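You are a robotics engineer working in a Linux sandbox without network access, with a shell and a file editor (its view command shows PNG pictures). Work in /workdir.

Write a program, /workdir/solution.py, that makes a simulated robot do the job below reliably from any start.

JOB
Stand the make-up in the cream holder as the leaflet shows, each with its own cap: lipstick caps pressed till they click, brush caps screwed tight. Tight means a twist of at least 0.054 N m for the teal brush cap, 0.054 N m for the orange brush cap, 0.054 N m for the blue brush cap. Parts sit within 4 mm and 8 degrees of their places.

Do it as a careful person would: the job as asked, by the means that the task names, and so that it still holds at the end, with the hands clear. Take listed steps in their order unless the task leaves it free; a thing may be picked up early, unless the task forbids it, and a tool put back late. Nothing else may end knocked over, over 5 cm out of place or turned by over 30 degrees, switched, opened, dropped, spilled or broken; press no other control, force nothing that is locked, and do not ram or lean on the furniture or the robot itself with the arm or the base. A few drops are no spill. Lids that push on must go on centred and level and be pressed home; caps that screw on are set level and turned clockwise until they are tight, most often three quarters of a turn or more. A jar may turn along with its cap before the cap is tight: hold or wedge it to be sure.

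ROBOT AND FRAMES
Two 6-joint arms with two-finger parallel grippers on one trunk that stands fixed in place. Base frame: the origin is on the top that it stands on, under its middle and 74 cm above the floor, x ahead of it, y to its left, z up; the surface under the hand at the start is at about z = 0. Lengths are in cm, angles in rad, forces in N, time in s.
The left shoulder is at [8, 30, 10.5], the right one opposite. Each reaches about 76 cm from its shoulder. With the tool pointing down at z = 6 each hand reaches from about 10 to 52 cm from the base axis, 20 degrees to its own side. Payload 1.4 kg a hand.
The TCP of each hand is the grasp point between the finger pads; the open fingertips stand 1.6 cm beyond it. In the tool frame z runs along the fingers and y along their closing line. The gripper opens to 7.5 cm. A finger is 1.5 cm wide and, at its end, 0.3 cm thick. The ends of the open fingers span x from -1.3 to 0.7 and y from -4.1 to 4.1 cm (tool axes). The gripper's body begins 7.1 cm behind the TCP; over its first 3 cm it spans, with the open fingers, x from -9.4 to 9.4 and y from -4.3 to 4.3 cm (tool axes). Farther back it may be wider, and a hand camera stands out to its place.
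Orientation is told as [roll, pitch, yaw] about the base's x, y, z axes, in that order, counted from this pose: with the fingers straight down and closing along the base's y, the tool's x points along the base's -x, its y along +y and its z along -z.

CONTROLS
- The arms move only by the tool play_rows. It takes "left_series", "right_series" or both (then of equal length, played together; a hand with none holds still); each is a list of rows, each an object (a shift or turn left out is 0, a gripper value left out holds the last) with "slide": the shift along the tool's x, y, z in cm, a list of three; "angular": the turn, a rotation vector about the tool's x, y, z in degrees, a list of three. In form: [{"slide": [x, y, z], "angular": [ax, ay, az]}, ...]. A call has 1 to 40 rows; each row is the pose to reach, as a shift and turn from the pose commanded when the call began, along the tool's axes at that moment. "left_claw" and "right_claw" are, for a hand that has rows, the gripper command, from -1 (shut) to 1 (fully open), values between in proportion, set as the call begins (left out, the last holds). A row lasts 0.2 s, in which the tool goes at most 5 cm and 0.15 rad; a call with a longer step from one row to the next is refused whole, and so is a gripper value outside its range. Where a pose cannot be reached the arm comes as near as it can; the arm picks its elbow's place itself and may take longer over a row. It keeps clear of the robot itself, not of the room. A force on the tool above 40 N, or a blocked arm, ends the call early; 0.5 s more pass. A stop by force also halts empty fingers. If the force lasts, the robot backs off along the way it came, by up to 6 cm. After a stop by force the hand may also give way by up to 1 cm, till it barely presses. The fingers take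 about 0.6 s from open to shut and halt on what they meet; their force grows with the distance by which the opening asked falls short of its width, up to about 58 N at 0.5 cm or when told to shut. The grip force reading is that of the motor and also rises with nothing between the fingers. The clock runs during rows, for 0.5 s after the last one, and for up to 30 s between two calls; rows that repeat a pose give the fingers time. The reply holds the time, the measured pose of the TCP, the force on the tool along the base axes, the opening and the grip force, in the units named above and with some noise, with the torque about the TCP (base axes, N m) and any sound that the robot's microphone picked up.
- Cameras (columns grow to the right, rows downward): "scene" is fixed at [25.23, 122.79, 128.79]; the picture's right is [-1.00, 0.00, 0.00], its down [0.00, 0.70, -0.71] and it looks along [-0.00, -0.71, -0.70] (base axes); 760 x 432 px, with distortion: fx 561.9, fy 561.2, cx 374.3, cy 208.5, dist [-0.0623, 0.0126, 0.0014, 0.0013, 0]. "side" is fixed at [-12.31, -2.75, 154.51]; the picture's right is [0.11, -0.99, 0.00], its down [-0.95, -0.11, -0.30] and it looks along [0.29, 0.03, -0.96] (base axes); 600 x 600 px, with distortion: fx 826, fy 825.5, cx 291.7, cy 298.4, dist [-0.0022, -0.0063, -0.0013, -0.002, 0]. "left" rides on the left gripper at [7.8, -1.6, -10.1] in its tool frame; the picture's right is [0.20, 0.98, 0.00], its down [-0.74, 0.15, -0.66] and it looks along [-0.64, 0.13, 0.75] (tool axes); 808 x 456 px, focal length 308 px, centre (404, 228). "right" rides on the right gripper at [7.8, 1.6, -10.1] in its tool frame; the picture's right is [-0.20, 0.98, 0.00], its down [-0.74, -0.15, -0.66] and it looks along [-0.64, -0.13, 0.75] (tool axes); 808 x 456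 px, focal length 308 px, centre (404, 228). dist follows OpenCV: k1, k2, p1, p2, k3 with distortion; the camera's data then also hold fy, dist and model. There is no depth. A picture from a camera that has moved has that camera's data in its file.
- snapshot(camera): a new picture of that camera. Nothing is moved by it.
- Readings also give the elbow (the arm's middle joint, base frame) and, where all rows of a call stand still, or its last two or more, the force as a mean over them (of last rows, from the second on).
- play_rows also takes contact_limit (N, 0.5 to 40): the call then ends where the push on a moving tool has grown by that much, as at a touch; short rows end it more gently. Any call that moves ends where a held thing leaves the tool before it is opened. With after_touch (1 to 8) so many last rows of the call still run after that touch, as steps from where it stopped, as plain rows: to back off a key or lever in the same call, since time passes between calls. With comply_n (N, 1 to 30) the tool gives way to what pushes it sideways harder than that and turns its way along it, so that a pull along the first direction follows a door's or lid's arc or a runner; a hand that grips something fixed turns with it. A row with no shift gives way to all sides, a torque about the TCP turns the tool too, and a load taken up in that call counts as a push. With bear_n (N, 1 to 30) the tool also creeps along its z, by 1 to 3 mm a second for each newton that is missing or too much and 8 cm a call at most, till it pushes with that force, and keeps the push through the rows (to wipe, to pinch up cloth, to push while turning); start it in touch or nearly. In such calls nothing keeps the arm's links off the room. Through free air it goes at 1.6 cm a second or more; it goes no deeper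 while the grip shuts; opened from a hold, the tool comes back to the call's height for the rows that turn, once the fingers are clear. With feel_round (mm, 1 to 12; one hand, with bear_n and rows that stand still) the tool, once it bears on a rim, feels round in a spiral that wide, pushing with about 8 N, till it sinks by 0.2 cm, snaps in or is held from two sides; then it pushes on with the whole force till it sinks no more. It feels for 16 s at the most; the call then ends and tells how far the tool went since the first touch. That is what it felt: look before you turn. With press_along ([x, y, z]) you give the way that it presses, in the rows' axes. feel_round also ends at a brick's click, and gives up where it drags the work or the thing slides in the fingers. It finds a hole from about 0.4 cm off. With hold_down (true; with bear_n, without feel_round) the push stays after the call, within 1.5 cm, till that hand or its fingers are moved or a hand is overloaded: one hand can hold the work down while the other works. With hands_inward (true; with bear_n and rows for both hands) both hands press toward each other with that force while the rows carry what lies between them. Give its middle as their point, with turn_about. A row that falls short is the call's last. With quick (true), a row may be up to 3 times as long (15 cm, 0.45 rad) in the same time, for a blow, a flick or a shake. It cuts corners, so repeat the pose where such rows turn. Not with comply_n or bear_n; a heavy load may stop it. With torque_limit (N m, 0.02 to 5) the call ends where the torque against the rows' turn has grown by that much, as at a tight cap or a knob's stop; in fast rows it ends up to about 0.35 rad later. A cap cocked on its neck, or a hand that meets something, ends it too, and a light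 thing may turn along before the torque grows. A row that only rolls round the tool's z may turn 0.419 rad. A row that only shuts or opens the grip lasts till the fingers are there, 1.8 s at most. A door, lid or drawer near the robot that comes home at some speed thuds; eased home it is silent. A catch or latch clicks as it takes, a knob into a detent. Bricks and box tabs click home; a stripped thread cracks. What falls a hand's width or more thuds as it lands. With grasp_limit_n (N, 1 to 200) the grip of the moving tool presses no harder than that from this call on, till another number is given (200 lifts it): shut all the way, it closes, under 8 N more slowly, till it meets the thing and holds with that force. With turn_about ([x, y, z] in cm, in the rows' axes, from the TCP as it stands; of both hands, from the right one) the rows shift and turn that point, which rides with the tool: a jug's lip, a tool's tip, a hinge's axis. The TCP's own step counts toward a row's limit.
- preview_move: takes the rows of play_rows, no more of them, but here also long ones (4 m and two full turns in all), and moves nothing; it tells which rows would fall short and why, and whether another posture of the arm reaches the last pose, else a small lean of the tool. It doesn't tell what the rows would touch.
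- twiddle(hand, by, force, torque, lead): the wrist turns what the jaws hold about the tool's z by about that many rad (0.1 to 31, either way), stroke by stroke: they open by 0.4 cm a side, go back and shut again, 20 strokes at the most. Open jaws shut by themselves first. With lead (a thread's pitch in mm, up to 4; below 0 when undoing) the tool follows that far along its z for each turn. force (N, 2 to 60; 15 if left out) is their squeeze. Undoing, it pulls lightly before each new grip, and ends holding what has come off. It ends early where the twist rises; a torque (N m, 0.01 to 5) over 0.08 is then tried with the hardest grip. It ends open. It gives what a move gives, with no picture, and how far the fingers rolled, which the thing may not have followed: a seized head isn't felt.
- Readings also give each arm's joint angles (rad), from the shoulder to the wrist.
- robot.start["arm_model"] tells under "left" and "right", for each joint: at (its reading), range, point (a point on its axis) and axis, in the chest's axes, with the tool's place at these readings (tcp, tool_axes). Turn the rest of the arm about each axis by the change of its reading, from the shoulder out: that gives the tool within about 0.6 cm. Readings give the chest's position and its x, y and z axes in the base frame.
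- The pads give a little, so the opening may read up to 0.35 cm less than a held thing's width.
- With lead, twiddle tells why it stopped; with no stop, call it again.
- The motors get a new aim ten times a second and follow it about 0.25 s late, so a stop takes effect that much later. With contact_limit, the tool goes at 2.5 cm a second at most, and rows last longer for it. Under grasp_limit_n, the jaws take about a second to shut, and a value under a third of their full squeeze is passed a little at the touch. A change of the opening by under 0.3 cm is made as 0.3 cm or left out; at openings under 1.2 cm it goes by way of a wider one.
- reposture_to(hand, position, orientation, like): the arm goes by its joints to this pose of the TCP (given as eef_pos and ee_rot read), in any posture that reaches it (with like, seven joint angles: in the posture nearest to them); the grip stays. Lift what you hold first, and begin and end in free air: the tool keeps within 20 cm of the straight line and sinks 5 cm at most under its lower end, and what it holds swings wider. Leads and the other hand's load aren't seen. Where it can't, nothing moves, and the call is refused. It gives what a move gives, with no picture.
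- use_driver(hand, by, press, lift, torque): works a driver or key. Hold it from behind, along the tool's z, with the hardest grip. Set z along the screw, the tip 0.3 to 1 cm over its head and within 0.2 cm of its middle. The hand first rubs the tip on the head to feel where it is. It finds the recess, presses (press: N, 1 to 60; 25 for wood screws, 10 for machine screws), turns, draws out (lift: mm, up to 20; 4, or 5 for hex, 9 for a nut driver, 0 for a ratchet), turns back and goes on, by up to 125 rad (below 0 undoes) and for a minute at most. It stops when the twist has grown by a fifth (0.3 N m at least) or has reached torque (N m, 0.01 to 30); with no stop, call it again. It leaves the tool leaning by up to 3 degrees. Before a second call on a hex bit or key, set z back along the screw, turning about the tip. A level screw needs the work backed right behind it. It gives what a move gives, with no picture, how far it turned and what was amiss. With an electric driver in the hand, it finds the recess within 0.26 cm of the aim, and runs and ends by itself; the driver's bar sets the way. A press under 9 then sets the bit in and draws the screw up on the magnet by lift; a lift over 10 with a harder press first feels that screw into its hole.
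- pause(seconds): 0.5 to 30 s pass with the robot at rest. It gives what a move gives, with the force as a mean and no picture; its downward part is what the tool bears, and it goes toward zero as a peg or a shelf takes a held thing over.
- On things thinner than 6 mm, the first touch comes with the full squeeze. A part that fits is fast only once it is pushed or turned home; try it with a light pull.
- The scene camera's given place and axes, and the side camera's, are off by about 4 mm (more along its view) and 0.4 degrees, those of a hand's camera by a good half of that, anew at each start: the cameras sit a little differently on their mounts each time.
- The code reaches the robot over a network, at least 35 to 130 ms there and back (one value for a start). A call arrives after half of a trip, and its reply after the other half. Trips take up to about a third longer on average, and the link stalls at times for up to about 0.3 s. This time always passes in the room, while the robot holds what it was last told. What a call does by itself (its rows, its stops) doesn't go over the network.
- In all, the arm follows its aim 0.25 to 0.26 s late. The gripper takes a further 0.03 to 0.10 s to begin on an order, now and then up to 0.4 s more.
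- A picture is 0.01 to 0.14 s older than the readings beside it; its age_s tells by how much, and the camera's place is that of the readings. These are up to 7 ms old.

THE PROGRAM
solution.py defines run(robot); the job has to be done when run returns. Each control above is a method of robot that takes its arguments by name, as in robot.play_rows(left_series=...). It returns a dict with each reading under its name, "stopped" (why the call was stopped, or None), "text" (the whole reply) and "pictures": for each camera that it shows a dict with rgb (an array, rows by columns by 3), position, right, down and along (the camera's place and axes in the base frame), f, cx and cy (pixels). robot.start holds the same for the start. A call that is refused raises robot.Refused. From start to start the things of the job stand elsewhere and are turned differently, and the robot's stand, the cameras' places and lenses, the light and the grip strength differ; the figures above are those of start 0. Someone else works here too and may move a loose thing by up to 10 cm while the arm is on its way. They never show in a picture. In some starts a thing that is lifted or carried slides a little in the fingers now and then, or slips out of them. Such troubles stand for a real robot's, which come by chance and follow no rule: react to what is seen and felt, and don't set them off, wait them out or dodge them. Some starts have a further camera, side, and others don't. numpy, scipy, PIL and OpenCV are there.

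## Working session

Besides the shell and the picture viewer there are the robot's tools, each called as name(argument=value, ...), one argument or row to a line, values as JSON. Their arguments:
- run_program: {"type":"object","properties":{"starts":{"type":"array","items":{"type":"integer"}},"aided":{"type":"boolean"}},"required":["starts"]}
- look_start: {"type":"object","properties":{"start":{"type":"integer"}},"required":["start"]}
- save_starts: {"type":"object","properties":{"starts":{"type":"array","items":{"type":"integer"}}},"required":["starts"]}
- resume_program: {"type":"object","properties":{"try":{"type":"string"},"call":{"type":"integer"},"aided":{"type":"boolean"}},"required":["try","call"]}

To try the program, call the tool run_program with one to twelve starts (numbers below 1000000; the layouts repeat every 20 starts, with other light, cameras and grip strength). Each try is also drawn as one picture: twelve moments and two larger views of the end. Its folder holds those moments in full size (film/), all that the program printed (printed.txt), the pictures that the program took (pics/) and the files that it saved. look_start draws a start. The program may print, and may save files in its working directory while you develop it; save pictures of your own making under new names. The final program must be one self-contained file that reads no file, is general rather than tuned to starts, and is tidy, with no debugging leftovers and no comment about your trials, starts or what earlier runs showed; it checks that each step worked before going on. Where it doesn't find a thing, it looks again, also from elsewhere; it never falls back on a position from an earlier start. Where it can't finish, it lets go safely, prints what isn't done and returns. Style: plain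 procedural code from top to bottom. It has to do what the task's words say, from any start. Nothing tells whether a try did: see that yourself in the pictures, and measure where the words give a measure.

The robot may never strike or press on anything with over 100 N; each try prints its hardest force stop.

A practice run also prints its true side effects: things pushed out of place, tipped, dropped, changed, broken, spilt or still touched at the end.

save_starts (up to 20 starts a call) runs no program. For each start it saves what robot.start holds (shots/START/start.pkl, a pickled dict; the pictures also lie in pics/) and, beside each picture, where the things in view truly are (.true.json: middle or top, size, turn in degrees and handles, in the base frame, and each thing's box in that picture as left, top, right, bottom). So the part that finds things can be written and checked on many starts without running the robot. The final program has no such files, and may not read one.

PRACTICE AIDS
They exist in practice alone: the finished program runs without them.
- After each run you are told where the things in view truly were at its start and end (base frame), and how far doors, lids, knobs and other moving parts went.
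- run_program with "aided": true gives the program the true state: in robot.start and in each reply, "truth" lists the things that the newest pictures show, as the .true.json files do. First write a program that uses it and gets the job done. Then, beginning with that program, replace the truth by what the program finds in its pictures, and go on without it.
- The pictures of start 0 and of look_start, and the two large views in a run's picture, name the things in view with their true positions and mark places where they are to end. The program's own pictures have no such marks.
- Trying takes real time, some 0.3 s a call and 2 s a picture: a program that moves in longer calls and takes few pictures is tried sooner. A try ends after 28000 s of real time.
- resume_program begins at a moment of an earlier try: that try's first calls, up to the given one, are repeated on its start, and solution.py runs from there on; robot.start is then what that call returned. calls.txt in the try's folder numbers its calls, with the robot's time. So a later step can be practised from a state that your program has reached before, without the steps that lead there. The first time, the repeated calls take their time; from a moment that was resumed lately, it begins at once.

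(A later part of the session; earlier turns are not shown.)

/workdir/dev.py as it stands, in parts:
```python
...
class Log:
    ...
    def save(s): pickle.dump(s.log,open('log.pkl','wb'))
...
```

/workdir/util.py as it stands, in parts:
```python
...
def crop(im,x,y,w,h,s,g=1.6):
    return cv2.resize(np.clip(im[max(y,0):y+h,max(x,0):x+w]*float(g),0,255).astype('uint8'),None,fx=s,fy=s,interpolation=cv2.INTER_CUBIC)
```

run_program(
  starts=[5000,5101,5202,5304,5405,5506,5611,5713,5818,5919,6007,6109],
)

```text
start 5000: the program ran to its end; ended at 1126 s after 631 calls; force stops 0; side effects: none; picture: runs/027_start5000/film.png
truly, at the start (base frame, cm): cream make-up holder middle [38.4, 1.2, 1.5], turned -27.0 degrees; red lipstick middle [26.3, 18.9, 3.6], turned -95.0 degrees; pink lipstick middle [27.3, 29.7, 3.6], turned -95.0 degrees; purple lipstick middle [26.8, 24.3, 3.6], turned -95.0 degrees; teal nail varnish middle [35.8, 23.5, 2.6], turned -105.0 degrees; orange lip gloss middle [35.3, 18.1, 3.7], turned -93.0 degrees; blue nail varnish middle [36.3, 28.8, 2.6], turned -81.0 degrees; red lipstick cap middle [32.3, -20.3, 2.5], turned 90.0 degrees; pink lipstick cap middle [32.3, -25.7, 2.5], turned 90.0 degrees; purple lipstick cap middle [32.3, -14.9, 2.5], turned 90.0 degrees; teal brush cap middle [41.3, -25.7, 5.7], turned 90.0 degrees; orange brush cap middle [41.3, -14.9, 4.6], turned 90.0 degrees; blue brush cap middle [41.3, -20.3, 5.7], turned 90.0 degrees; grey cap tray middle [36.8, -20.3, 2.5], turned -90.0 degrees; blue make-up tray middle [31.3, 23.9, 0.7], turned -95.0 degrees; folded pink t-shirt middle [32.8, -43.1, 3.1], turned -89.0 degrees
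truly, at the end (base frame, cm): cream make-up holder middle [38.4, 1.2, 1.5], turned -28.0 degrees; red lipstick middle [32.4, 1.3, 4.4], turned -114.0 degrees; pink lipstick middle [37.2, -1.2, 4.4], turned -168.0 degrees; purple lipstick middle [42.0, -3.7, 4.4], turned -121.0 degrees; teal nail varnish middle [34.8, 6.0, 3.4], turned -119.0 degrees; orange lip gloss middle [39.6, 3.5, 4.5], turned -120.0 degrees; blue nail varnish middle [44.4, 1.0, 3.4], turned -119.0 degrees; red lipstick cap middle [32.4, 1.3, 6.1], turned 121.0 degrees; pink lipstick cap middle [37.2, -1.2, 6.1], turned 136.0 degrees; purple lipstick cap middle [42.0, -3.7, 6.1], turned 97.0 degrees; teal brush cap middle [34.8, 6.0, 5.3], turned -49.0 degrees; orange brush cap middle [39.6, 3.5, 6.4], turned -71.0 degrees; blue brush cap middle [44.4, 1.0, 5.3], turned -68.0 degrees; folded pink t-shirt middle [32.8, -43.1, 3.1], turned -89.0 degrees; folded green t-shirt middle [33.6, -42.6, 1.0], turned -91.0 degrees; purple pyjama t-shirt middle [34.3, 51.1, 3.0], its own corners (two of the hem, then the upper outer ends) [[43.6, 44.9, 0.6], [28.0, 42.4, 0.6], [32.1, 45.3, 1.9], [41.9, 54.2, 0.5]], the middle of its top edge [26.7, 52.9, 0.5], 22% lying open
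All done.

start 5101: the program ran to its end; ended at 1158 s after 649 calls; force stops 0; side effects: none; picture: runs/027_start5101/film.png
truly, at the start (base frame, cm): cream make-up holder middle [38.4, 0.4, 1.5], turned -21.0 degrees; red lipstick middle [30.6, 15.7, 3.6], turned -80.0 degrees; pink lipstick middle [28.7, 26.4, 3.6], turned -80.0 degrees; purple lipstick middle [29.7, 21.0, 3.6], turned -80.0 degrees; teal nail varnish middle [38.5, 22.6, 2.6], turned -90.0 degrees; orange lip gloss middle [39.5, 17.3, 3.7], turned -78.0 degrees; blue nail varnish middle [37.6, 28.0, 2.6], turned -66.0 degrees; red lipstick cap middle [34.4, -19.5, 2.5], turned 88.0 degrees; pink lipstick cap middle [34.2, -24.9, 2.5], turned 88.0 degrees; purple lipstick cap middle [34.5, -14.1, 2.5], turned 88.0 degrees; teal brush cap middle [43.2, -25.1, 5.7], turned 88.0 degrees; orange brush cap middle [43.5, -14.3, 4.6], turned 88.0 degrees; blue brush cap middle [43.4, -19.7, 5.7], turned 88.0 degrees; blue make-up tray middle [34.1, 21.8, 0.7], turned -80.0 degrees; grey cap tray middle [38.9, -19.6, 2.5], turned -92.0 degrees; folded pink t-shirt middle [32.8, -43.1, 3.1], turned -89.0 degrees
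truly, at the end (base frame, cm): cream make-up holder middle [38.4, 0.5, 1.5], turned -21.0 degrees; red lipstick middle [32.3, -0.2, 4.4], turned -99.0 degrees; pink lipstick middle [37.4, -2.1, 4.4], turned -146.0 degrees; purple lipstick middle [42.5, -4.1, 4.4], turned -103.0 degrees; teal nail varnish middle [34.3, 4.8, 3.4], turned -113.0 degrees; orange lip gloss middle [39.3, 2.9, 4.5], turned -113.0 degrees; blue nail varnish middle [44.3, 1.0, 3.4], turned -112.0 degrees; red lipstick cap middle [32.3, -0.2, 6.1], turned 116.0 degrees; pink lipstick cap middle [37.4, -2.1, 6.1], turned 136.0 degrees; purple lipstick cap middle [42.5, -4.1, 6.1], turned 94.0 degrees; teal brush cap middle [34.3, 4.8, 5.3], turned -50.0 degrees; orange brush cap middle [39.3, 2.9, 6.4], turned -72.0 degrees; blue brush cap middle [44.3, 1.0, 5.3], turned -68.0 degrees; folded pink t-shirt middle [32.8, -43.1, 3.1], turned -89.0 degrees; folded green t-shirt middle [33.6, -42.6, 1.0], turned -91.0 degrees; purple pyjama t-shirt middle [34.3, 51.1, 3.0], its own corners (two of the hem, then the upper outer ends) [[43.6, 44.9, 0.6], [28.0, 42.4, 0.6], [32.1, 45.3, 1.9], [41.9, 54.2, 0.5]], the middle of its top edge [26.7, 52.9, 0.5], 22% lying open
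All done.

start 5202: the program ran to its end; ended at 1095 s after 640 calls; force stops 0; side effects: none; picture: runs/027_start5202/film.png
truly, at the start (base frame, cm): cream make-up holder middle [41.2, -7.1, 1.5], turned 71.0 degrees; red lipstick middle [32.3, 9.3, 3.6], turned -90.0 degrees; pink lipstick middle [32.3, 20.1, 3.6], turned -90.0 degrees; purple lipstick middle [32.3, 14.7, 3.6], turned -90.0 degrees; teal nail varnish middle [41.3, 14.7, 2.6], turned -100.0 degrees; orange lip gloss middle [41.3, 9.3, 3.7], turned -88.0 degrees; blue nail varnish middle [41.3, 20.1, 2.6], turned -76.0 degrees; red lipstick cap middle [28.6, -28.7, 2.5], turned 90.0 degrees; pink lipstick cap middle [28.6, -34.1, 2.5], turned 90.0 degrees; purple lipstick cap middle [28.5, -23.3, 2.5], turned 90.0 degrees; teal brush cap middle [37.6, -34.0, 5.7], turned 90.0 degrees; orange brush cap middle [37.5, -23.2, 4.6], turned 90.0 degrees; blue brush cap middle [37.6, -28.6, 5.7], turned 90.0 degrees; grey cap tray middle [33.1, -28.6, 2.5], turned -90.0 degrees; white laundry basket middle [34.3, 39.2, 3.0], turned 0.0 degrees; purple pyjama t-shirt middle [34.3, 41.1, 3.0], its own corners (two of the hem, then the upper outer ends) [[43.6, 34.9, 0.6], [28.0, 32.4, 0.6], [32.1, 35.3, 1.9], [41.9, 44.2, 0.5]], the middle of its top edge [26.7, 42.9, 0.5], 22% lying open
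truly, at the end (base frame, cm): cream make-up holder middle [41.2, -7.1, 1.5], turned 71.0 degrees; red lipstick middle [42.1, -13.1, 4.4], turned -100.0 degrees; pink lipstick middle [43.9, -8.0, 4.4], turned -84.0 degrees; purple lipstick middle [45.6, -2.9, 4.4], turned -96.0 degrees; teal nail varnish middle [37.0, -11.4, 3.4], turned -109.0 degrees; orange lip gloss middle [38.8, -6.2, 4.5], turned -112.0 degrees; blue nail varnish middle [40.5, -1.1, 3.4], turned -111.0 degrees; red lipstick cap middle [42.1, -13.1, 6.1], turned 111.0 degrees; pink lipstick cap middle [43.9, -8.0, 6.1], turned 115.0 degrees; purple lipstick cap middle [45.6, -2.9, 6.1], turned 110.0 degrees; teal brush cap middle [37.0, -11.4, 5.3], turned -53.0 degrees; orange brush cap middle [38.8, -6.2, 6.4], turned -69.0 degrees; blue brush cap middle [40.5, -1.1, 5.3], turned -55.0 degrees; purple pyjama t-shirt middle [34.3, 41.1, 3.0], its own corners (two of the hem, then the upper outer ends) [[43.6, 34.9, 0.6], [28.0, 32.4, 0.6], [32.1, 35.3, 1.9], [41.9, 44.2, 0.5]], the middle of its top edge [26.7, 42.9, 0.5], 22% lying open; white laundry basket middle [34.3, 39.2, 3.0], turned 0.0 degrees; folded pink t-shirt middle [32.8, -53.1, 3.1], turned -89.0 degrees
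All done.

start 5304: the program ran to its end; ended at 1167 s after 655 calls; force stops 0; side effects: none; picture: runs/027_start5304/film.png
truly, at the start (base frame, cm): cream make-up holder middle [32.1, -2.5, 1.5], turned -73.0 degrees; red lipstick middle [29.1, 13.5, 3.6], turned -89.0 degrees; pink lipstick middle [28.8, 24.3, 3.6], turned -89.0 degrees; purple lipstick middle [28.9, 18.9, 3.6], turned -89.0 degrees; teal nail varnish middle [37.9, 19.1, 2.6], turned -99.0 degrees; orange lip gloss middle [38.1, 13.7, 3.7], turned -87.0 degrees; blue nail varnish middle [37.8, 24.5, 2.6], turned -75.0 degrees; red lipstick cap middle [27.9, -24.1, 2.5], turned 91.0 degrees; pink lipstick cap middle [28.0, -29.5, 2.5], turned 91.0 degrees; purple lipstick cap middle [27.9, -18.7, 2.5], turned 91.0 degrees; teal brush cap middle [37.0, -29.4, 5.7], turned 91.0 degrees; orange brush cap middle [36.9, -18.6, 4.6], turned 91.0 degrees; blue brush cap middle [36.9, -24.0, 5.7], turned 91.0 degrees; grey cap tray middle [32.4, -24.0, 2.5], turned -89.0 degrees; blue make-up tray middle [33.4, 19.0, 0.7], turned -89.0 degrees; white laundry basket middle [29.3, 44.2, 3.0], turned 0.0 degrees
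truly, at the end (base frame, cm): cream make-up holder middle [32.1, -2.5, 1.5], turned -73.0 degrees; red lipstick middle [27.9, 2.0, 4.4], turned -104.0 degrees; pink lipstick middle [29.5, -3.2, 4.4], turned -145.0 degrees; purple lipstick middle [31.0, -8.5, 4.4], turned -120.0 degrees; teal nail varnish middle [33.1, 3.4, 3.4], turned -165.0 degrees; orange lip gloss middle [34.6, -1.7, 4.5], turned -167.0 degrees; blue nail varnish middle [36.1, -6.9, 3.4], turned -165.0 degrees; red lipstick cap middle [27.9, 2.0, 6.1], turned 130.0 degrees; pink lipstick cap middle [29.5, -3.2, 6.1], turned 137.0 degrees; purple lipstick cap middle [31.0, -8.5, 6.1], turned 104.0 degrees; teal brush cap middle [33.1, 3.4, 5.3], turned -42.0 degrees; orange brush cap middle [34.6, -1.7, 6.4], turned -70.0 degrees; blue brush cap middle [36.1, -6.9, 5.3], turned -66.0 degrees; purple pyjama t-shirt middle [29.3, 46.1, 3.0], its own corners (two of the hem, then the upper outer ends) [[38.6, 39.9, 0.6], [23.0, 37.4, 0.6], [27.1, 40.3, 1.9], [36.9, 49.2, 0.5]], the middle of its top edge [21.7, 47.9, 0.5], 22% lying open; folded pink t-shirt middle [27.8, -48.1, 3.1], turned -89.0 degrees; white laundry basket middle [29.3, 44.2, 3.0], turned 0.0 degrees
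All done.

start 5405: the program ran to its end; ended at 1061 s after 632 calls; force stops 0; side effects: none; picture: runs/027_start5405/film.png
truly, at the start (base frame, cm): cream make-up holder middle [26.7, -3.4, 1.5], turned 16.0 degrees; red lipstick middle [25.0, 10.7, 3.6], turned -88.0 degrees; pink lipstick middle [24.6, 21.5, 3.6], turned -88.0 degrees; purple lipstick middle [24.8, 16.1, 3.6], turned -88.0 degrees; teal nail varnish middle [33.8, 16.4, 2.6], turned -98.0 degrees; orange lip gloss middle [34.0, 11.0, 3.7], turned -86.0 degrees; blue nail varnish middle [33.6, 21.8, 2.6], turned -74.0 degrees; red lipstick cap middle [26.4, -23.5, 2.5], turned 84.0 degrees; pink lipstick cap middle [25.9, -28.9, 2.5], turned 84.0 degrees; purple lipstick cap middle [27.0, -18.2, 2.5], turned 84.0 degrees; teal brush cap middle [34.8, -29.9, 5.7], turned 84.0 degrees; orange brush cap middle [36.0, -19.1, 4.6], turned 84.0 degrees; blue brush cap middle [35.4, -24.5, 5.7], turned 84.0 degrees; grey cap tray middle [30.9, -24.0, 2.5], turned -96.0 degrees; blue make-up tray middle [29.3, 16.2, 0.7], turned -88.0 degrees; white laundry basket middle [29.3, 44.2, 3.0], turned 0.0 degrees
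truly, at the end (base frame, cm): cream make-up holder middle [26.7, -3.4, 1.5], turned 16.0 degrees; red lipstick middle [22.2, -7.5, 4.4], turned -105.0 degrees; pink lipstick middle [27.5, -6.0, 4.4], turned -122.0 degrees; purple lipstick middle [32.7, -4.6, 4.4], turned -101.0 degrees; teal nail varnish middle [20.8, -2.4, 3.4], turned -166.0 degrees; orange lip gloss middle [26.0, -0.9, 4.5], turned -166.0 degrees; blue nail varnish middle [31.2, 0.6, 3.4], turned -165.0 degrees; red lipstick cap middle [22.2, -7.5, 6.1], turned 120.0 degrees; pink lipstick cap middle [27.5, -6.0, 6.1], turned 113.0 degrees; purple lipstick cap middle [32.7, -4.6, 6.1], turned 98.0 degrees; teal brush cap middle [20.8, -2.4, 5.3], turned -38.0 degrees; orange brush cap middle [26.0, -0.9, 6.4], turned -63.0 degrees; blue brush cap middle [31.2, 0.6, 5.3], turned -52.0 degrees; purple pyjama t-shirt middle [29.3, 46.1, 3.0], its own corners (two of the hem, then the upper outer ends) [[38.6, 39.9, 0.6], [23.0, 37.4, 0.6], [27.1, 40.3, 1.9], [36.9, 49.2, 0.5]], the middle of its top edge [21.7, 47.9, 0.5], 22% lying open; white laundry basket middle [29.3, 44.2, 3.0], turned 0.0 degrees; folded pink t-shirt middle [27.8, -48.1, 3.1], turned -89.0 degrees
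All done.

start 5506: the program ran to its end; ended at 1135 s after 638 calls; force stops 0; side effects: none; picture: runs/027_start5506/film.png
truly, at the start (base frame, cm): cream make-up holder middle [35.3, -1.8, 1.5], turned 117.0 degrees; red lipstick middle [27.3, 14.3, 3.6], turned -90.0 degrees; pink lipstick middle [27.3, 25.1, 3.6], turned -90.0 degrees; purple lipstick middle [27.3, 19.7, 3.6], turned -90.0 degrees; teal nail varnish middle [36.3, 19.7, 2.6], turned -100.0 degrees; orange lip gloss middle [36.3, 14.3, 3.7], turned -88.0 degrees; blue nail varnish middle [36.3, 25.1, 2.6], turned -76.0 degrees; red lipstick cap middle [27.3, -25.3, 2.5], turned 90.0 degrees; pink lipstick cap middle [27.3, -30.7, 2.5], turned 90.0 degrees; purple lipstick cap middle [27.3, -19.9, 2.5], turned 90.0 degrees; teal brush cap middle [36.3, -30.7, 5.7], turned 90.0 degrees; orange brush cap middle [36.3, -19.9, 4.6], turned 90.0 degrees; blue brush cap middle [36.3, -25.3, 5.7], turned 90.0 degrees; grey cap tray middle [31.8, -25.3, 2.5], turned -90.0 degrees; blue make-up tray middle [31.8, 19.7, 0.7], turned -90.0 degrees; white laundry basket middle [29.3, 44.2, 3.0], turned 0.0 degrees
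truly, at the end (base frame, cm): cream make-up holder middle [35.3, -1.7, 1.5], turned 117.0 degrees; red lipstick middle [40.2, -5.3, 4.4], turned -98.0 degrees; pink lipstick middle [37.8, -0.5, 4.4], turned -140.0 degrees; purple lipstick middle [35.5, 4.3, 4.4], turned -102.0 degrees; teal nail varnish middle [35.4, -7.7, 3.4], turned -155.0 degrees; orange lip gloss middle [33.0, -2.9, 4.5], turned -154.0 degrees; blue nail varnish middle [30.6, 1.9, 3.4], turned -155.0 degrees; red lipstick cap middle [40.2, -5.3, 6.1], turned 114.0 degrees; pink lipstick cap middle [37.8, -0.5, 6.1], turned 136.0 degrees; purple lipstick cap middle [35.5, 4.3, 6.1], turned 105.0 degrees; teal brush cap middle [35.4, -7.7, 5.3], turned -55.0 degrees; orange brush cap middle [33.0, -2.9, 6.4], turned -65.0 degrees; blue brush cap middle [30.6, 1.9, 5.3], turned -94.0 degrees; purple pyjama t-shirt middle [29.3, 46.1, 3.0], its own corners (two of the hem, then the upper outer ends) [[38.6, 39.9, 0.6], [23.0, 37.4, 0.6], [27.1, 40.3, 1.9], [36.9, 49.2, 0.5]], the middle of its top edge [21.7, 47.9, 0.5], 22% lying open; folded pink t-shirt middle [27.8, -48.1, 3.1], turned -89.0 degrees; white laundry basket middle [29.3, 44.2, 3.0], turned 0.0 degrees
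All done.

start 5611: the program ran to its end; ended at 1059 s after 613 calls; force stops 0; side effects: none; picture: runs/027_start5611/film.png
truly, at the start (base frame, cm): cream make-up holder middle [32.4, -7.7, 1.5], turned -162.0 degrees; red lipstick middle [34.3, 8.7, 3.6], turned -88.0 degrees; pink lipstick middle [33.9, 19.5, 3.6], turned -88.0 degrees; purple lipstick middle [34.1, 14.1, 3.6], turned -88.0 degrees; teal nail varnish middle [43.1, 14.4, 2.6], turned -98.0 degrees; orange lip gloss middle [43.2, 9.0, 3.7], turned -86.0 degrees; blue nail varnish middle [42.9, 19.8, 2.6], turned -74.0 degrees; red lipstick cap middle [25.3, -29.7, 2.5], turned 91.0 degrees; pink lipstick cap middle [25.3, -35.1, 2.5], turned 91.0 degrees; purple lipstick cap middle [25.2, -24.3, 2.5], turned 91.0 degrees; teal brush cap middle [34.3, -35.0, 5.7], turned 91.0 degrees; orange brush cap middle [34.2, -24.2, 4.6], turned 91.0 degrees; blue brush cap middle [34.3, -29.6, 5.7], turned 91.0 degrees; grey cap tray middle [29.8, -29.6, 2.5], turned -89.0 degrees; white laundry basket middle [34.3, 39.2, 3.0], turned 0.0 degrees; purple pyjama t-shirt middle [34.3, 41.1, 3.0], its own corners (two of the hem, then the upper outer ends) [[43.6, 34.9, 0.6], [28.0, 32.4, 0.6], [32.1, 35.3, 1.9], [41.9, 44.2, 0.5]], the middle of its top edge [26.7, 42.9, 0.5], 22% lying open
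truly, at the end (base frame, cm): cream make-up holder middle [32.4, -7.6, 1.5], turned -162.0 degrees; red lipstick middle [36.7, -3.3, 4.4], turned -98.0 degrees; pink lipstick middle [31.6, -5.0, 4.4], turned -120.0 degrees; purple lipstick middle [26.5, -6.6, 4.4], turned -119.0 degrees; teal nail varnish middle [38.3, -8.5, 3.4], turned -164.0 degrees; orange lip gloss middle [33.2, -10.2, 4.5], turned -164.0 degrees; blue nail varnish middle [28.1, -11.8, 3.4], turned -162.0 degrees; red lipstick cap middle [36.7, -3.3, 6.1], turned 131.0 degrees; pink lipstick cap middle [31.6, -5.0, 6.1], turned 135.0 degrees; purple lipstick cap middle [26.5, -6.6, 6.1], turned 109.0 degrees; teal brush cap middle [38.3, -8.5, 5.3], turned -48.0 degrees; orange brush cap middle [33.2, -10.2, 6.4], turned -67.0 degrees; blue brush cap middle [28.1, -11.8, 5.3], turned -50.0 degrees; purple pyjama t-shirt middle [34.3, 41.1, 3.0], its own corners (two of the hem, then the upper outer ends) [[43.6, 34.9, 0.6], [28.0, 32.4, 0.6], [32.1, 35.3, 1.9], [41.9, 44.2, 0.5]], the middle of its top edge [26.7, 42.9, 0.5], 22% lying open; white laundry basket middle [34.3, 39.2, 3.0], turned 0.0 degrees; grey cap tray middle [29.8, -29.6, 2.5], turned -89.0 degrees
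All done.

start 5713: the program ran to its end; ended at 1086 s after 632 calls; force stops 0; side effects: none; picture: runs/027_start5713/film.png
truly, at the start (base frame, cm): cream make-up holder middle [31.0, -5.1, 1.5], turned -161.0 degrees; red lipstick middle [24.0, 10.8, 3.6], turned -98.0 degrees; pink lipstick middle [25.4, 21.5, 3.6], turned -98.0 degrees; purple lipstick middle [24.7, 16.2, 3.6], turned -98.0 degrees; teal nail varnish middle [33.6, 15.0, 2.6], turned -108.0 degrees; orange lip gloss middle [32.9, 9.6, 3.7], turned -96.0 degrees; blue nail varnish middle [34.4, 20.3, 2.6], turned -84.0 degrees; red lipstick cap middle [27.3, -25.3, 2.5], turned 90.0 degrees; pink lipstick cap middle [27.3, -30.7, 2.5], turned 90.0 degrees; purple lipstick cap middle [27.3, -19.9, 2.5], turned 90.0 degrees; teal brush cap middle [36.3, -30.7, 5.7], turned 90.0 degrees; orange brush cap middle [36.3, -19.9, 4.6], turned 90.0 degrees; blue brush cap middle [36.3, -25.3, 5.7], turned 90.0 degrees; grey cap tray middle [31.8, -25.3, 2.5], turned -90.0 degrees; white laundry basket middle [29.3, 44.2, 3.0], turned 0.0 degrees; blue make-up tray middle [29.2, 15.6, 0.7], turned -98.0 degrees
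truly, at the end (base frame, cm): cream make-up holder middle [30.9, -5.1, 1.5], turned -161.0 degrees; red lipstick middle [35.2, -0.7, 4.4], turned -99.0 degrees; pink lipstick middle [30.1, -2.4, 4.4], turned -128.0 degrees; purple lipstick middle [25.0, -4.1, 4.4], turned -122.0 degrees; teal nail varnish middle [36.9, -5.8, 3.4], turned -162.0 degrees; orange lip gloss middle [31.8, -7.6, 4.5], turned -164.0 degrees; blue nail varnish middle [26.7, -9.3, 3.4], turned -163.0 degrees; red lipstick cap middle [35.2, -0.7, 6.1], turned 123.0 degrees; pink lipstick cap middle [30.1, -2.4, 6.1], turned 158.0 degrees; purple lipstick cap middle [25.0, -4.1, 6.1], turned 104.0 degrees; teal brush cap middle [36.9, -5.8, 5.3], turned -52.0 degrees; orange brush cap middle [31.8, -7.6, 6.4], turned -65.0 degrees; blue brush cap middle [26.7, -9.3, 5.3], turned -56.0 degrees; purple pyjama t-shirt middle [29.3, 46.1, 3.0], its own corners (two of the hem, then the upper outer ends) [[38.6, 39.9, 0.6], [23.0, 37.4, 0.6], [27.1, 40.3, 1.9], [36.9, 49.2, 0.5]], the middle of its top edge [21.7, 47.9, 0.5], 22% lying open; white laundry basket middle [29.3, 44.2, 3.0], turned 0.0 degrees; folded pink t-shirt middle [27.8, -48.1, 3.1], turned -89.0 degrees
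The pink lipstick has been moved.
All done.

start 5818: the program ran to its end; ended at 1093 s after 614 calls; force stops 0; side effects: none; picture: runs/027_start5818/film.png
truly, at the start (base frame, cm): cream make-up holder middle [36.1, -8.6, 1.5], turned 19.0 degrees; red lipstick middle [26.2, 7.9, 3.6], turned -98.0 degrees; pink lipstick middle [27.8, 18.6, 3.6], turned -98.0 degrees; purple lipstick middle [27.0, 13.3, 3.6], turned -98.0 degrees; teal nail varnish middle [35.9, 12.0, 2.6], turned -108.0 degrees; orange lip gloss middle [35.1, 6.6, 3.7], turned -96.0 degrees; blue nail varnish middle [36.7, 17.3, 2.6], turned -84.0 degrees; red lipstick cap middle [27.5, -28.4, 2.5], turned 91.0 degrees; pink lipstick cap middle [27.6, -33.8, 2.5], turned 91.0 degrees; purple lipstick cap middle [27.4, -23.0, 2.5], turned 91.0 degrees; teal brush cap middle [36.6, -33.6, 5.7], turned 91.0 degrees; orange brush cap middle [36.4, -22.8, 4.6], turned 91.0 degrees; blue brush cap middle [36.5, -28.2, 5.7], turned 91.0 degrees; grey cap tray middle [32.0, -28.3, 2.5], turned -89.0 degrees; white laundry basket middle [34.3, 39.2, 3.0], turned 0.0 degrees; purple pyjama t-shirt middle [34.3, 41.1, 3.0], its own corners (two of the hem, then the upper outer ends) [[43.6, 34.9, 0.6], [28.0, 32.4, 0.6], [32.1, 35.3, 1.9], [41.9, 44.2, 0.5]], the middle of its top edge [26.7, 42.9, 0.5], 22% lying open
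truly, at the end (base frame, cm): cream make-up holder middle [36.1, -8.6, 1.5], turned 19.0 degrees; red lipstick middle [32.0, -13.0, 4.4], turned -112.0 degrees; pink lipstick middle [37.1, -11.2, 4.4], turned -124.0 degrees; purple lipstick middle [42.2, -9.5, 4.4], turned -110.0 degrees; teal nail varnish middle [30.2, -7.9, 3.4], turned -161.0 degrees; orange lip gloss middle [35.2, -6.1, 4.5], turned -163.0 degrees; blue nail varnish middle [40.3, -4.4, 3.4], turned -163.0 degrees; red lipstick cap middle [32.0, -13.0, 6.1], turned 120.0 degrees; pink lipstick cap middle [37.1, -11.2, 6.1], turned 134.0 degrees; purple lipstick cap middle [42.2, -9.5, 6.1], turned 103.0 degrees; teal brush cap middle [30.2, -7.9, 5.3], turned -37.0 degrees; orange brush cap middle [35.2, -6.1, 6.4], turned -64.0 degrees; blue brush cap middle [40.3, -4.4, 5.3], turned -57.0 degrees; purple pyjama t-shirt middle [34.3, 41.1, 3.0], its own corners (two of the hem, then the upper outer ends) [[43.6, 34.9, 0.6], [28.0, 32.4, 0.6], [32.1, 35.3, 1.9], [41.9, 44.2, 0.5]], the middle of its top edge [26.7, 42.9, 0.5], 22% lying open; white laundry basket middle [34.3, 39.2, 3.0], turned 0.0 degrees; grey cap tray middle [32.0, -28.3, 2.5], turned -89.0 degrees
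All done.

start 5919: the program ran to its end; ended at 1167 s after 673 calls; force stops 0; side effects: none; picture: runs/027_start5919/film.png
truly, at the start (base frame, cm): cream make-up holder middle [37.1, 7.5, 1.5], turned -107.0 degrees; red lipstick middle [28.7, 23.6, 3.6], turned -85.0 degrees; pink lipstick middle [27.9, 34.3, 3.6], turned -85.0 degrees; purple lipstick middle [28.3, 28.9, 3.6], turned -85.0 degrees; teal nail varnish middle [37.3, 29.7, 2.6], turned -95.0 degrees; orange lip gloss middle [37.7, 24.3, 3.7], turned -83.0 degrees; blue nail varnish middle [36.8, 35.0, 2.6], turned -71.0 degrees; red lipstick cap middle [27.3, -15.3, 2.5], turned 90.0 degrees; pink lipstick cap middle [27.3, -20.7, 2.5], turned 90.0 degrees; purple lipstick cap middle [27.3, -9.9, 2.5], turned 90.0 degrees; teal brush cap middle [36.3, -20.7, 5.7], turned 90.0 degrees; orange brush cap middle [36.3, -9.9, 4.6], turned 90.0 degrees; blue brush cap middle [36.3, -15.3, 5.7], turned 90.0 degrees; blue make-up tray middle [32.8, 29.3, 0.7], turned -85.0 degrees; folded pink t-shirt middle [27.8, -38.1, 3.1], turned -89.0 degrees; folded green t-shirt middle [28.6, -37.6, 1.0], turned -91.0 degrees
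truly, at the end (base frame, cm): cream make-up holder middle [37.1, 7.6, 1.5], turned -107.0 degrees; red lipstick middle [35.9, 13.5, 4.4], turned -98.0 degrees; pink lipstick middle [34.4, 8.4, 4.4], turned -118.0 degrees; purple lipstick middle [32.9, 3.3, 4.4], turned -113.0 degrees; teal nail varnish middle [41.1, 12.0, 3.4], turned -107.0 degrees; orange lip gloss middle [39.6, 6.8, 4.5], turned -108.0 degrees; blue nail varnish middle [38.0, 1.7, 3.4], turned -109.0 degrees; red lipstick cap middle [35.9, 13.5, 6.1], turned 94.0 degrees; pink lipstick cap middle [34.4, 8.4, 6.1], turned 118.0 degrees; purple lipstick cap middle [32.9, 3.3, 6.1], turned 98.0 degrees; teal brush cap middle [41.1, 12.0, 5.3], turned -58.0 degrees; orange brush cap middle [39.6, 6.8, 6.4], turned -77.0 degrees; blue brush cap middle [38.0, 1.7, 5.3], turned -73.0 degrees; folded pink t-shirt middle [27.8, -38.1, 3.1], turned -89.0 degrees; folded green t-shirt middle [28.6, -37.6, 1.0], turned -91.0 degrees; blue make-up tray middle [32.8, 29.3, 0.7], turned -85.0 degrees
All done.

start 6007: the program ran to its end; ended at 1124 s after 627 calls; force stops 0; side effects: none; picture: runs/027_start6007/film.png
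truly, at the start (base frame, cm): cream make-up holder middle [30.3, -8.1, 1.5], turned 19.0 degrees; red lipstick middle [24.9, 7.4, 3.6], turned -84.0 degrees; pink lipstick middle [23.9, 18.2, 3.6], turned -84.0 degrees; purple lipstick middle [24.4, 12.8, 3.6], turned -84.0 degrees; teal nail varnish middle [33.4, 13.7, 2.6], turned -94.0 degrees; orange lip gloss middle [33.9, 8.3, 3.7], turned -82.0 degrees; blue nail varnish middle [32.8, 19.1, 2.6], turned -70.0 degrees; red lipstick cap middle [26.8, -29.4, 2.5], turned 95.0 degrees; pink lipstick cap middle [27.3, -34.8, 2.5], turned 95.0 degrees; purple lipstick cap middle [26.3, -24.0, 2.5], turned 95.0 degrees; teal brush cap middle [36.2, -34.0, 5.7], turned 95.0 degrees; orange brush cap middle [35.3, -23.2, 4.6], turned 95.0 degrees; blue brush cap middle [35.7, -28.6, 5.7], turned 95.0 degrees; grey cap tray middle [31.3, -29.0, 2.5], turned -85.0 degrees; white laundry basket middle [29.3, 39.2, 3.0], turned 0.0 degrees; purple pyjama t-shirt middle [29.3, 41.1, 3.0], its own corners (two of the hem, then the upper outer ends) [[38.6, 34.9, 0.6], [23.0, 32.4, 0.6], [27.1, 35.3, 1.9], [36.9, 44.2, 0.5]], the middle of its top edge [21.7, 42.9, 0.5], 22% lying open
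truly, at the end (base frame, cm): cream make-up holder middle [30.2, -8.1, 1.5], turned 19.0 degrees; red lipstick middle [26.1, -12.4, 4.4], turned -99.0 degrees; pink lipstick middle [31.2, -10.7, 4.4], turned -109.0 degrees; purple lipstick middle [36.3, -9.0, 4.4], turned -95.0 degrees; teal nail varnish middle [24.3, -7.4, 3.4], turned -163.0 degrees; orange lip gloss middle [29.4, -5.6, 4.5], turned -164.0 degrees; blue nail varnish middle [34.6, -3.9, 3.4], turned -162.0 degrees; red lipstick cap middle [26.1, -12.4, 6.1], turned 134.0 degrees; pink lipstick cap middle [31.2, -10.7, 6.1], turned 144.0 degrees; purple lipstick cap middle [36.3, -9.0, 6.1], turned 113.0 degrees; teal brush cap middle [24.3, -7.4, 5.3], turned -27.0 degrees; orange brush cap middle [29.4, -5.6, 6.4], turned -55.0 degrees; blue brush cap middle [34.6, -3.9, 5.3], turned -47.0 degrees; purple pyjama t-shirt middle [29.3, 41.1, 3.0], its own corners (two of the hem, then the upper outer ends) [[38.6, 34.9, 0.6], [23.0, 32.4, 0.6], [27.1, 35.3, 1.9], [36.9, 44.2, 0.5]], the middle of its top edge [21.7, 42.9, 0.5], 22% lying open; white laundry basket middle [29.3, 39.2, 3.0], turned 0.0 degrees; folded pink t-shirt middle [27.8, -53.1, 3.1], turned -89.0 degrees
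All done.

start 6109: the program ran to its end; ended at 1093 s after 631 calls; force stops 0; side effects: none; picture: runs/027_start6109/film.png
truly, at the start (base frame, cm): cream make-up holder middle [27.8, -2.7, 1.5], turned 54.0 degrees; red lipstick middle [27.3, 14.3, 3.6], turned -90.0 degrees; pink lipstick middle [27.3, 25.1, 3.6], turned -90.0 degrees; purple lipstick middle [27.3, 19.7, 3.6], turned -90.0 degrees; teal nail varnish middle [36.3, 19.7, 2.6], turned -100.0 degrees; orange lip gloss middle [36.3, 14.3, 3.7], turned -88.0 degrees; blue nail varnish middle [36.3, 25.1, 2.6], turned -76.0 degrees; red lipstick cap middle [27.3, -25.3, 2.5], turned 90.0 degrees; pink lipstick cap middle [27.3, -30.7, 2.5], turned 90.0 degrees; purple lipstick cap middle [27.3, -19.9, 2.5], turned 90.0 degrees; teal brush cap middle [36.3, -30.7, 5.7], turned 90.0 degrees; orange brush cap middle [36.3, -19.9, 4.6], turned 90.0 degrees; blue brush cap middle [36.3, -25.3, 5.7], turned 90.0 degrees; grey cap tray middle [31.8, -25.3, 2.5], turned -90.0 degrees; blue make-up tray middle [31.8, 19.7, 0.7], turned -90.0 degrees; white laundry basket middle [29.3, 44.2, 3.0], turned 0.0 degrees
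truly, at the end (base frame, cm): cream make-up holder middle [27.8, -2.6, 1.5], turned 54.0 degrees; red lipstick middle [26.9, -8.6, 4.4], turned -117.0 degrees; pink lipstick middle [30.1, -4.3, 4.4], turned -133.0 degrees; purple lipstick middle [33.3, 0.0, 4.4], turned -115.0 degrees; teal nail varnish middle [22.5, -5.5, 3.4], turned -128.0 degrees; orange lip gloss middle [25.7, -1.1, 4.5], turned -128.0 degrees; blue nail varnish middle [28.9, 3.2, 3.4], turned -128.0 degrees; red lipstick cap middle [26.9, -8.6, 6.1], turned 123.0 degrees; pink lipstick cap middle [30.1, -4.3, 6.1], turned 139.0 degrees; purple lipstick cap middle [33.3, 0.0, 6.1], turned 110.0 degrees; teal brush cap middle [22.5, -5.5, 5.3], turned -35.0 degrees; orange brush cap middle [25.7, -1.1, 6.4], turned -55.0 degrees; blue brush cap middle [28.9, 3.2, 5.3], turned -45.0 degrees; purple pyjama t-shirt middle [29.3, 46.1, 3.0], its own corners (two of the hem, then the upper outer ends) [[38.6, 39.9, 0.6], [23.0, 37.4, 0.6], [27.1, 40.3, 1.9], [36.9, 49.2, 0.5]], the middle of its top edge [21.7, 47.9, 0.5], 22% lying open; folded pink t-shirt middle [27.8, -48.1, 3.1], turned -89.0 degrees; white laundry basket middle [29.3, 44.2, 3.0], turned 0.0 degrees
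All done.
```

View /workdir/runs/027_start5919/film.png

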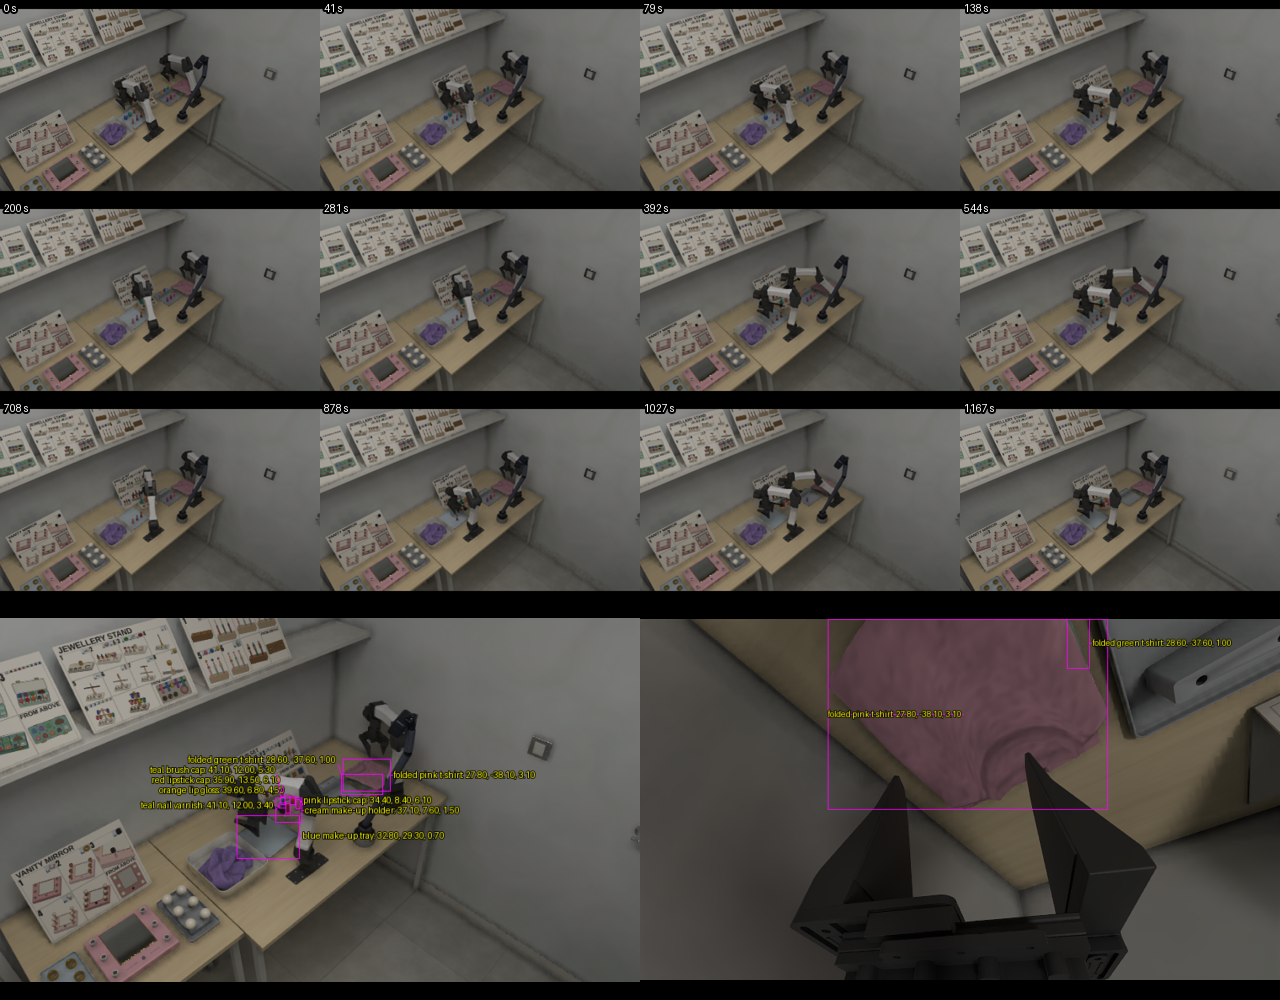

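```bash
cd /workdir && cp solution.py final27.py && ls runs/027_start5919 && for d in runs/027_*; do echo $d $(grep -ciE "click|snap[^s]" $d/calls.txt) $(grep -ciE "thud|crack" $d/calls.txt); done; sed -n 1,8p runs/027_start5919/calls.txt | cut -c1-200
```

```text
calls.txt
film
film.png
pics
printed.txt
solution.py
runs/027_start5000 0 0
runs/027_start5101 0 0
runs/027_start5202 0 0
runs/027_start5304 0 0
runs/027_start5405 0 0
runs/027_start5506 0 0
runs/027_start5611 0 0
runs/027_start5713 0 0
runs/027_start5818 0 0
runs/027_start5919 0 0
runs/027_start6007 0 0
runs/027_start6109 0 0
1 3.1 s play_rows
2 3.1 s snapshot
3 5.2 s play_rows
4 5.2 s snapshot
5 7.2 s play_rows
6 7.2 s snapshot
7 9.9 s play_rows
8 9.9 s snapshot
```

```bash
cd /workdir && ls runs/027_start5919/pics | tail -4 && python - <<'E'
import glob
from PIL import Image, ImageDraw
ims=[]
for d in sorted(glob.glob('runs/027_*')):
    f=sorted(glob.glob(d+'/pics/*.png')+glob.glob(d+'/pics/*.jpg'))[-1]
    im=Image.open(f).convert('RGB').crop((150,20,690,400)).point(lambda v:min(255,int(v*1.5)))
    ImageDraw.Draw(im).text((4,4),d[-9:]+' '+f.split('/')[-1],fill='yellow'); ims.append(im)
W=Image.new('RGB',(540*4,380*3))
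for i,im in enumerate(ims): W.paste(im,(540*(i%4),380*(i//4)))
W.resize((1728,912)).save('v/end27.png')
E
```

```text
721_right.json
721_right.png
730_right.json
730_right.png
```

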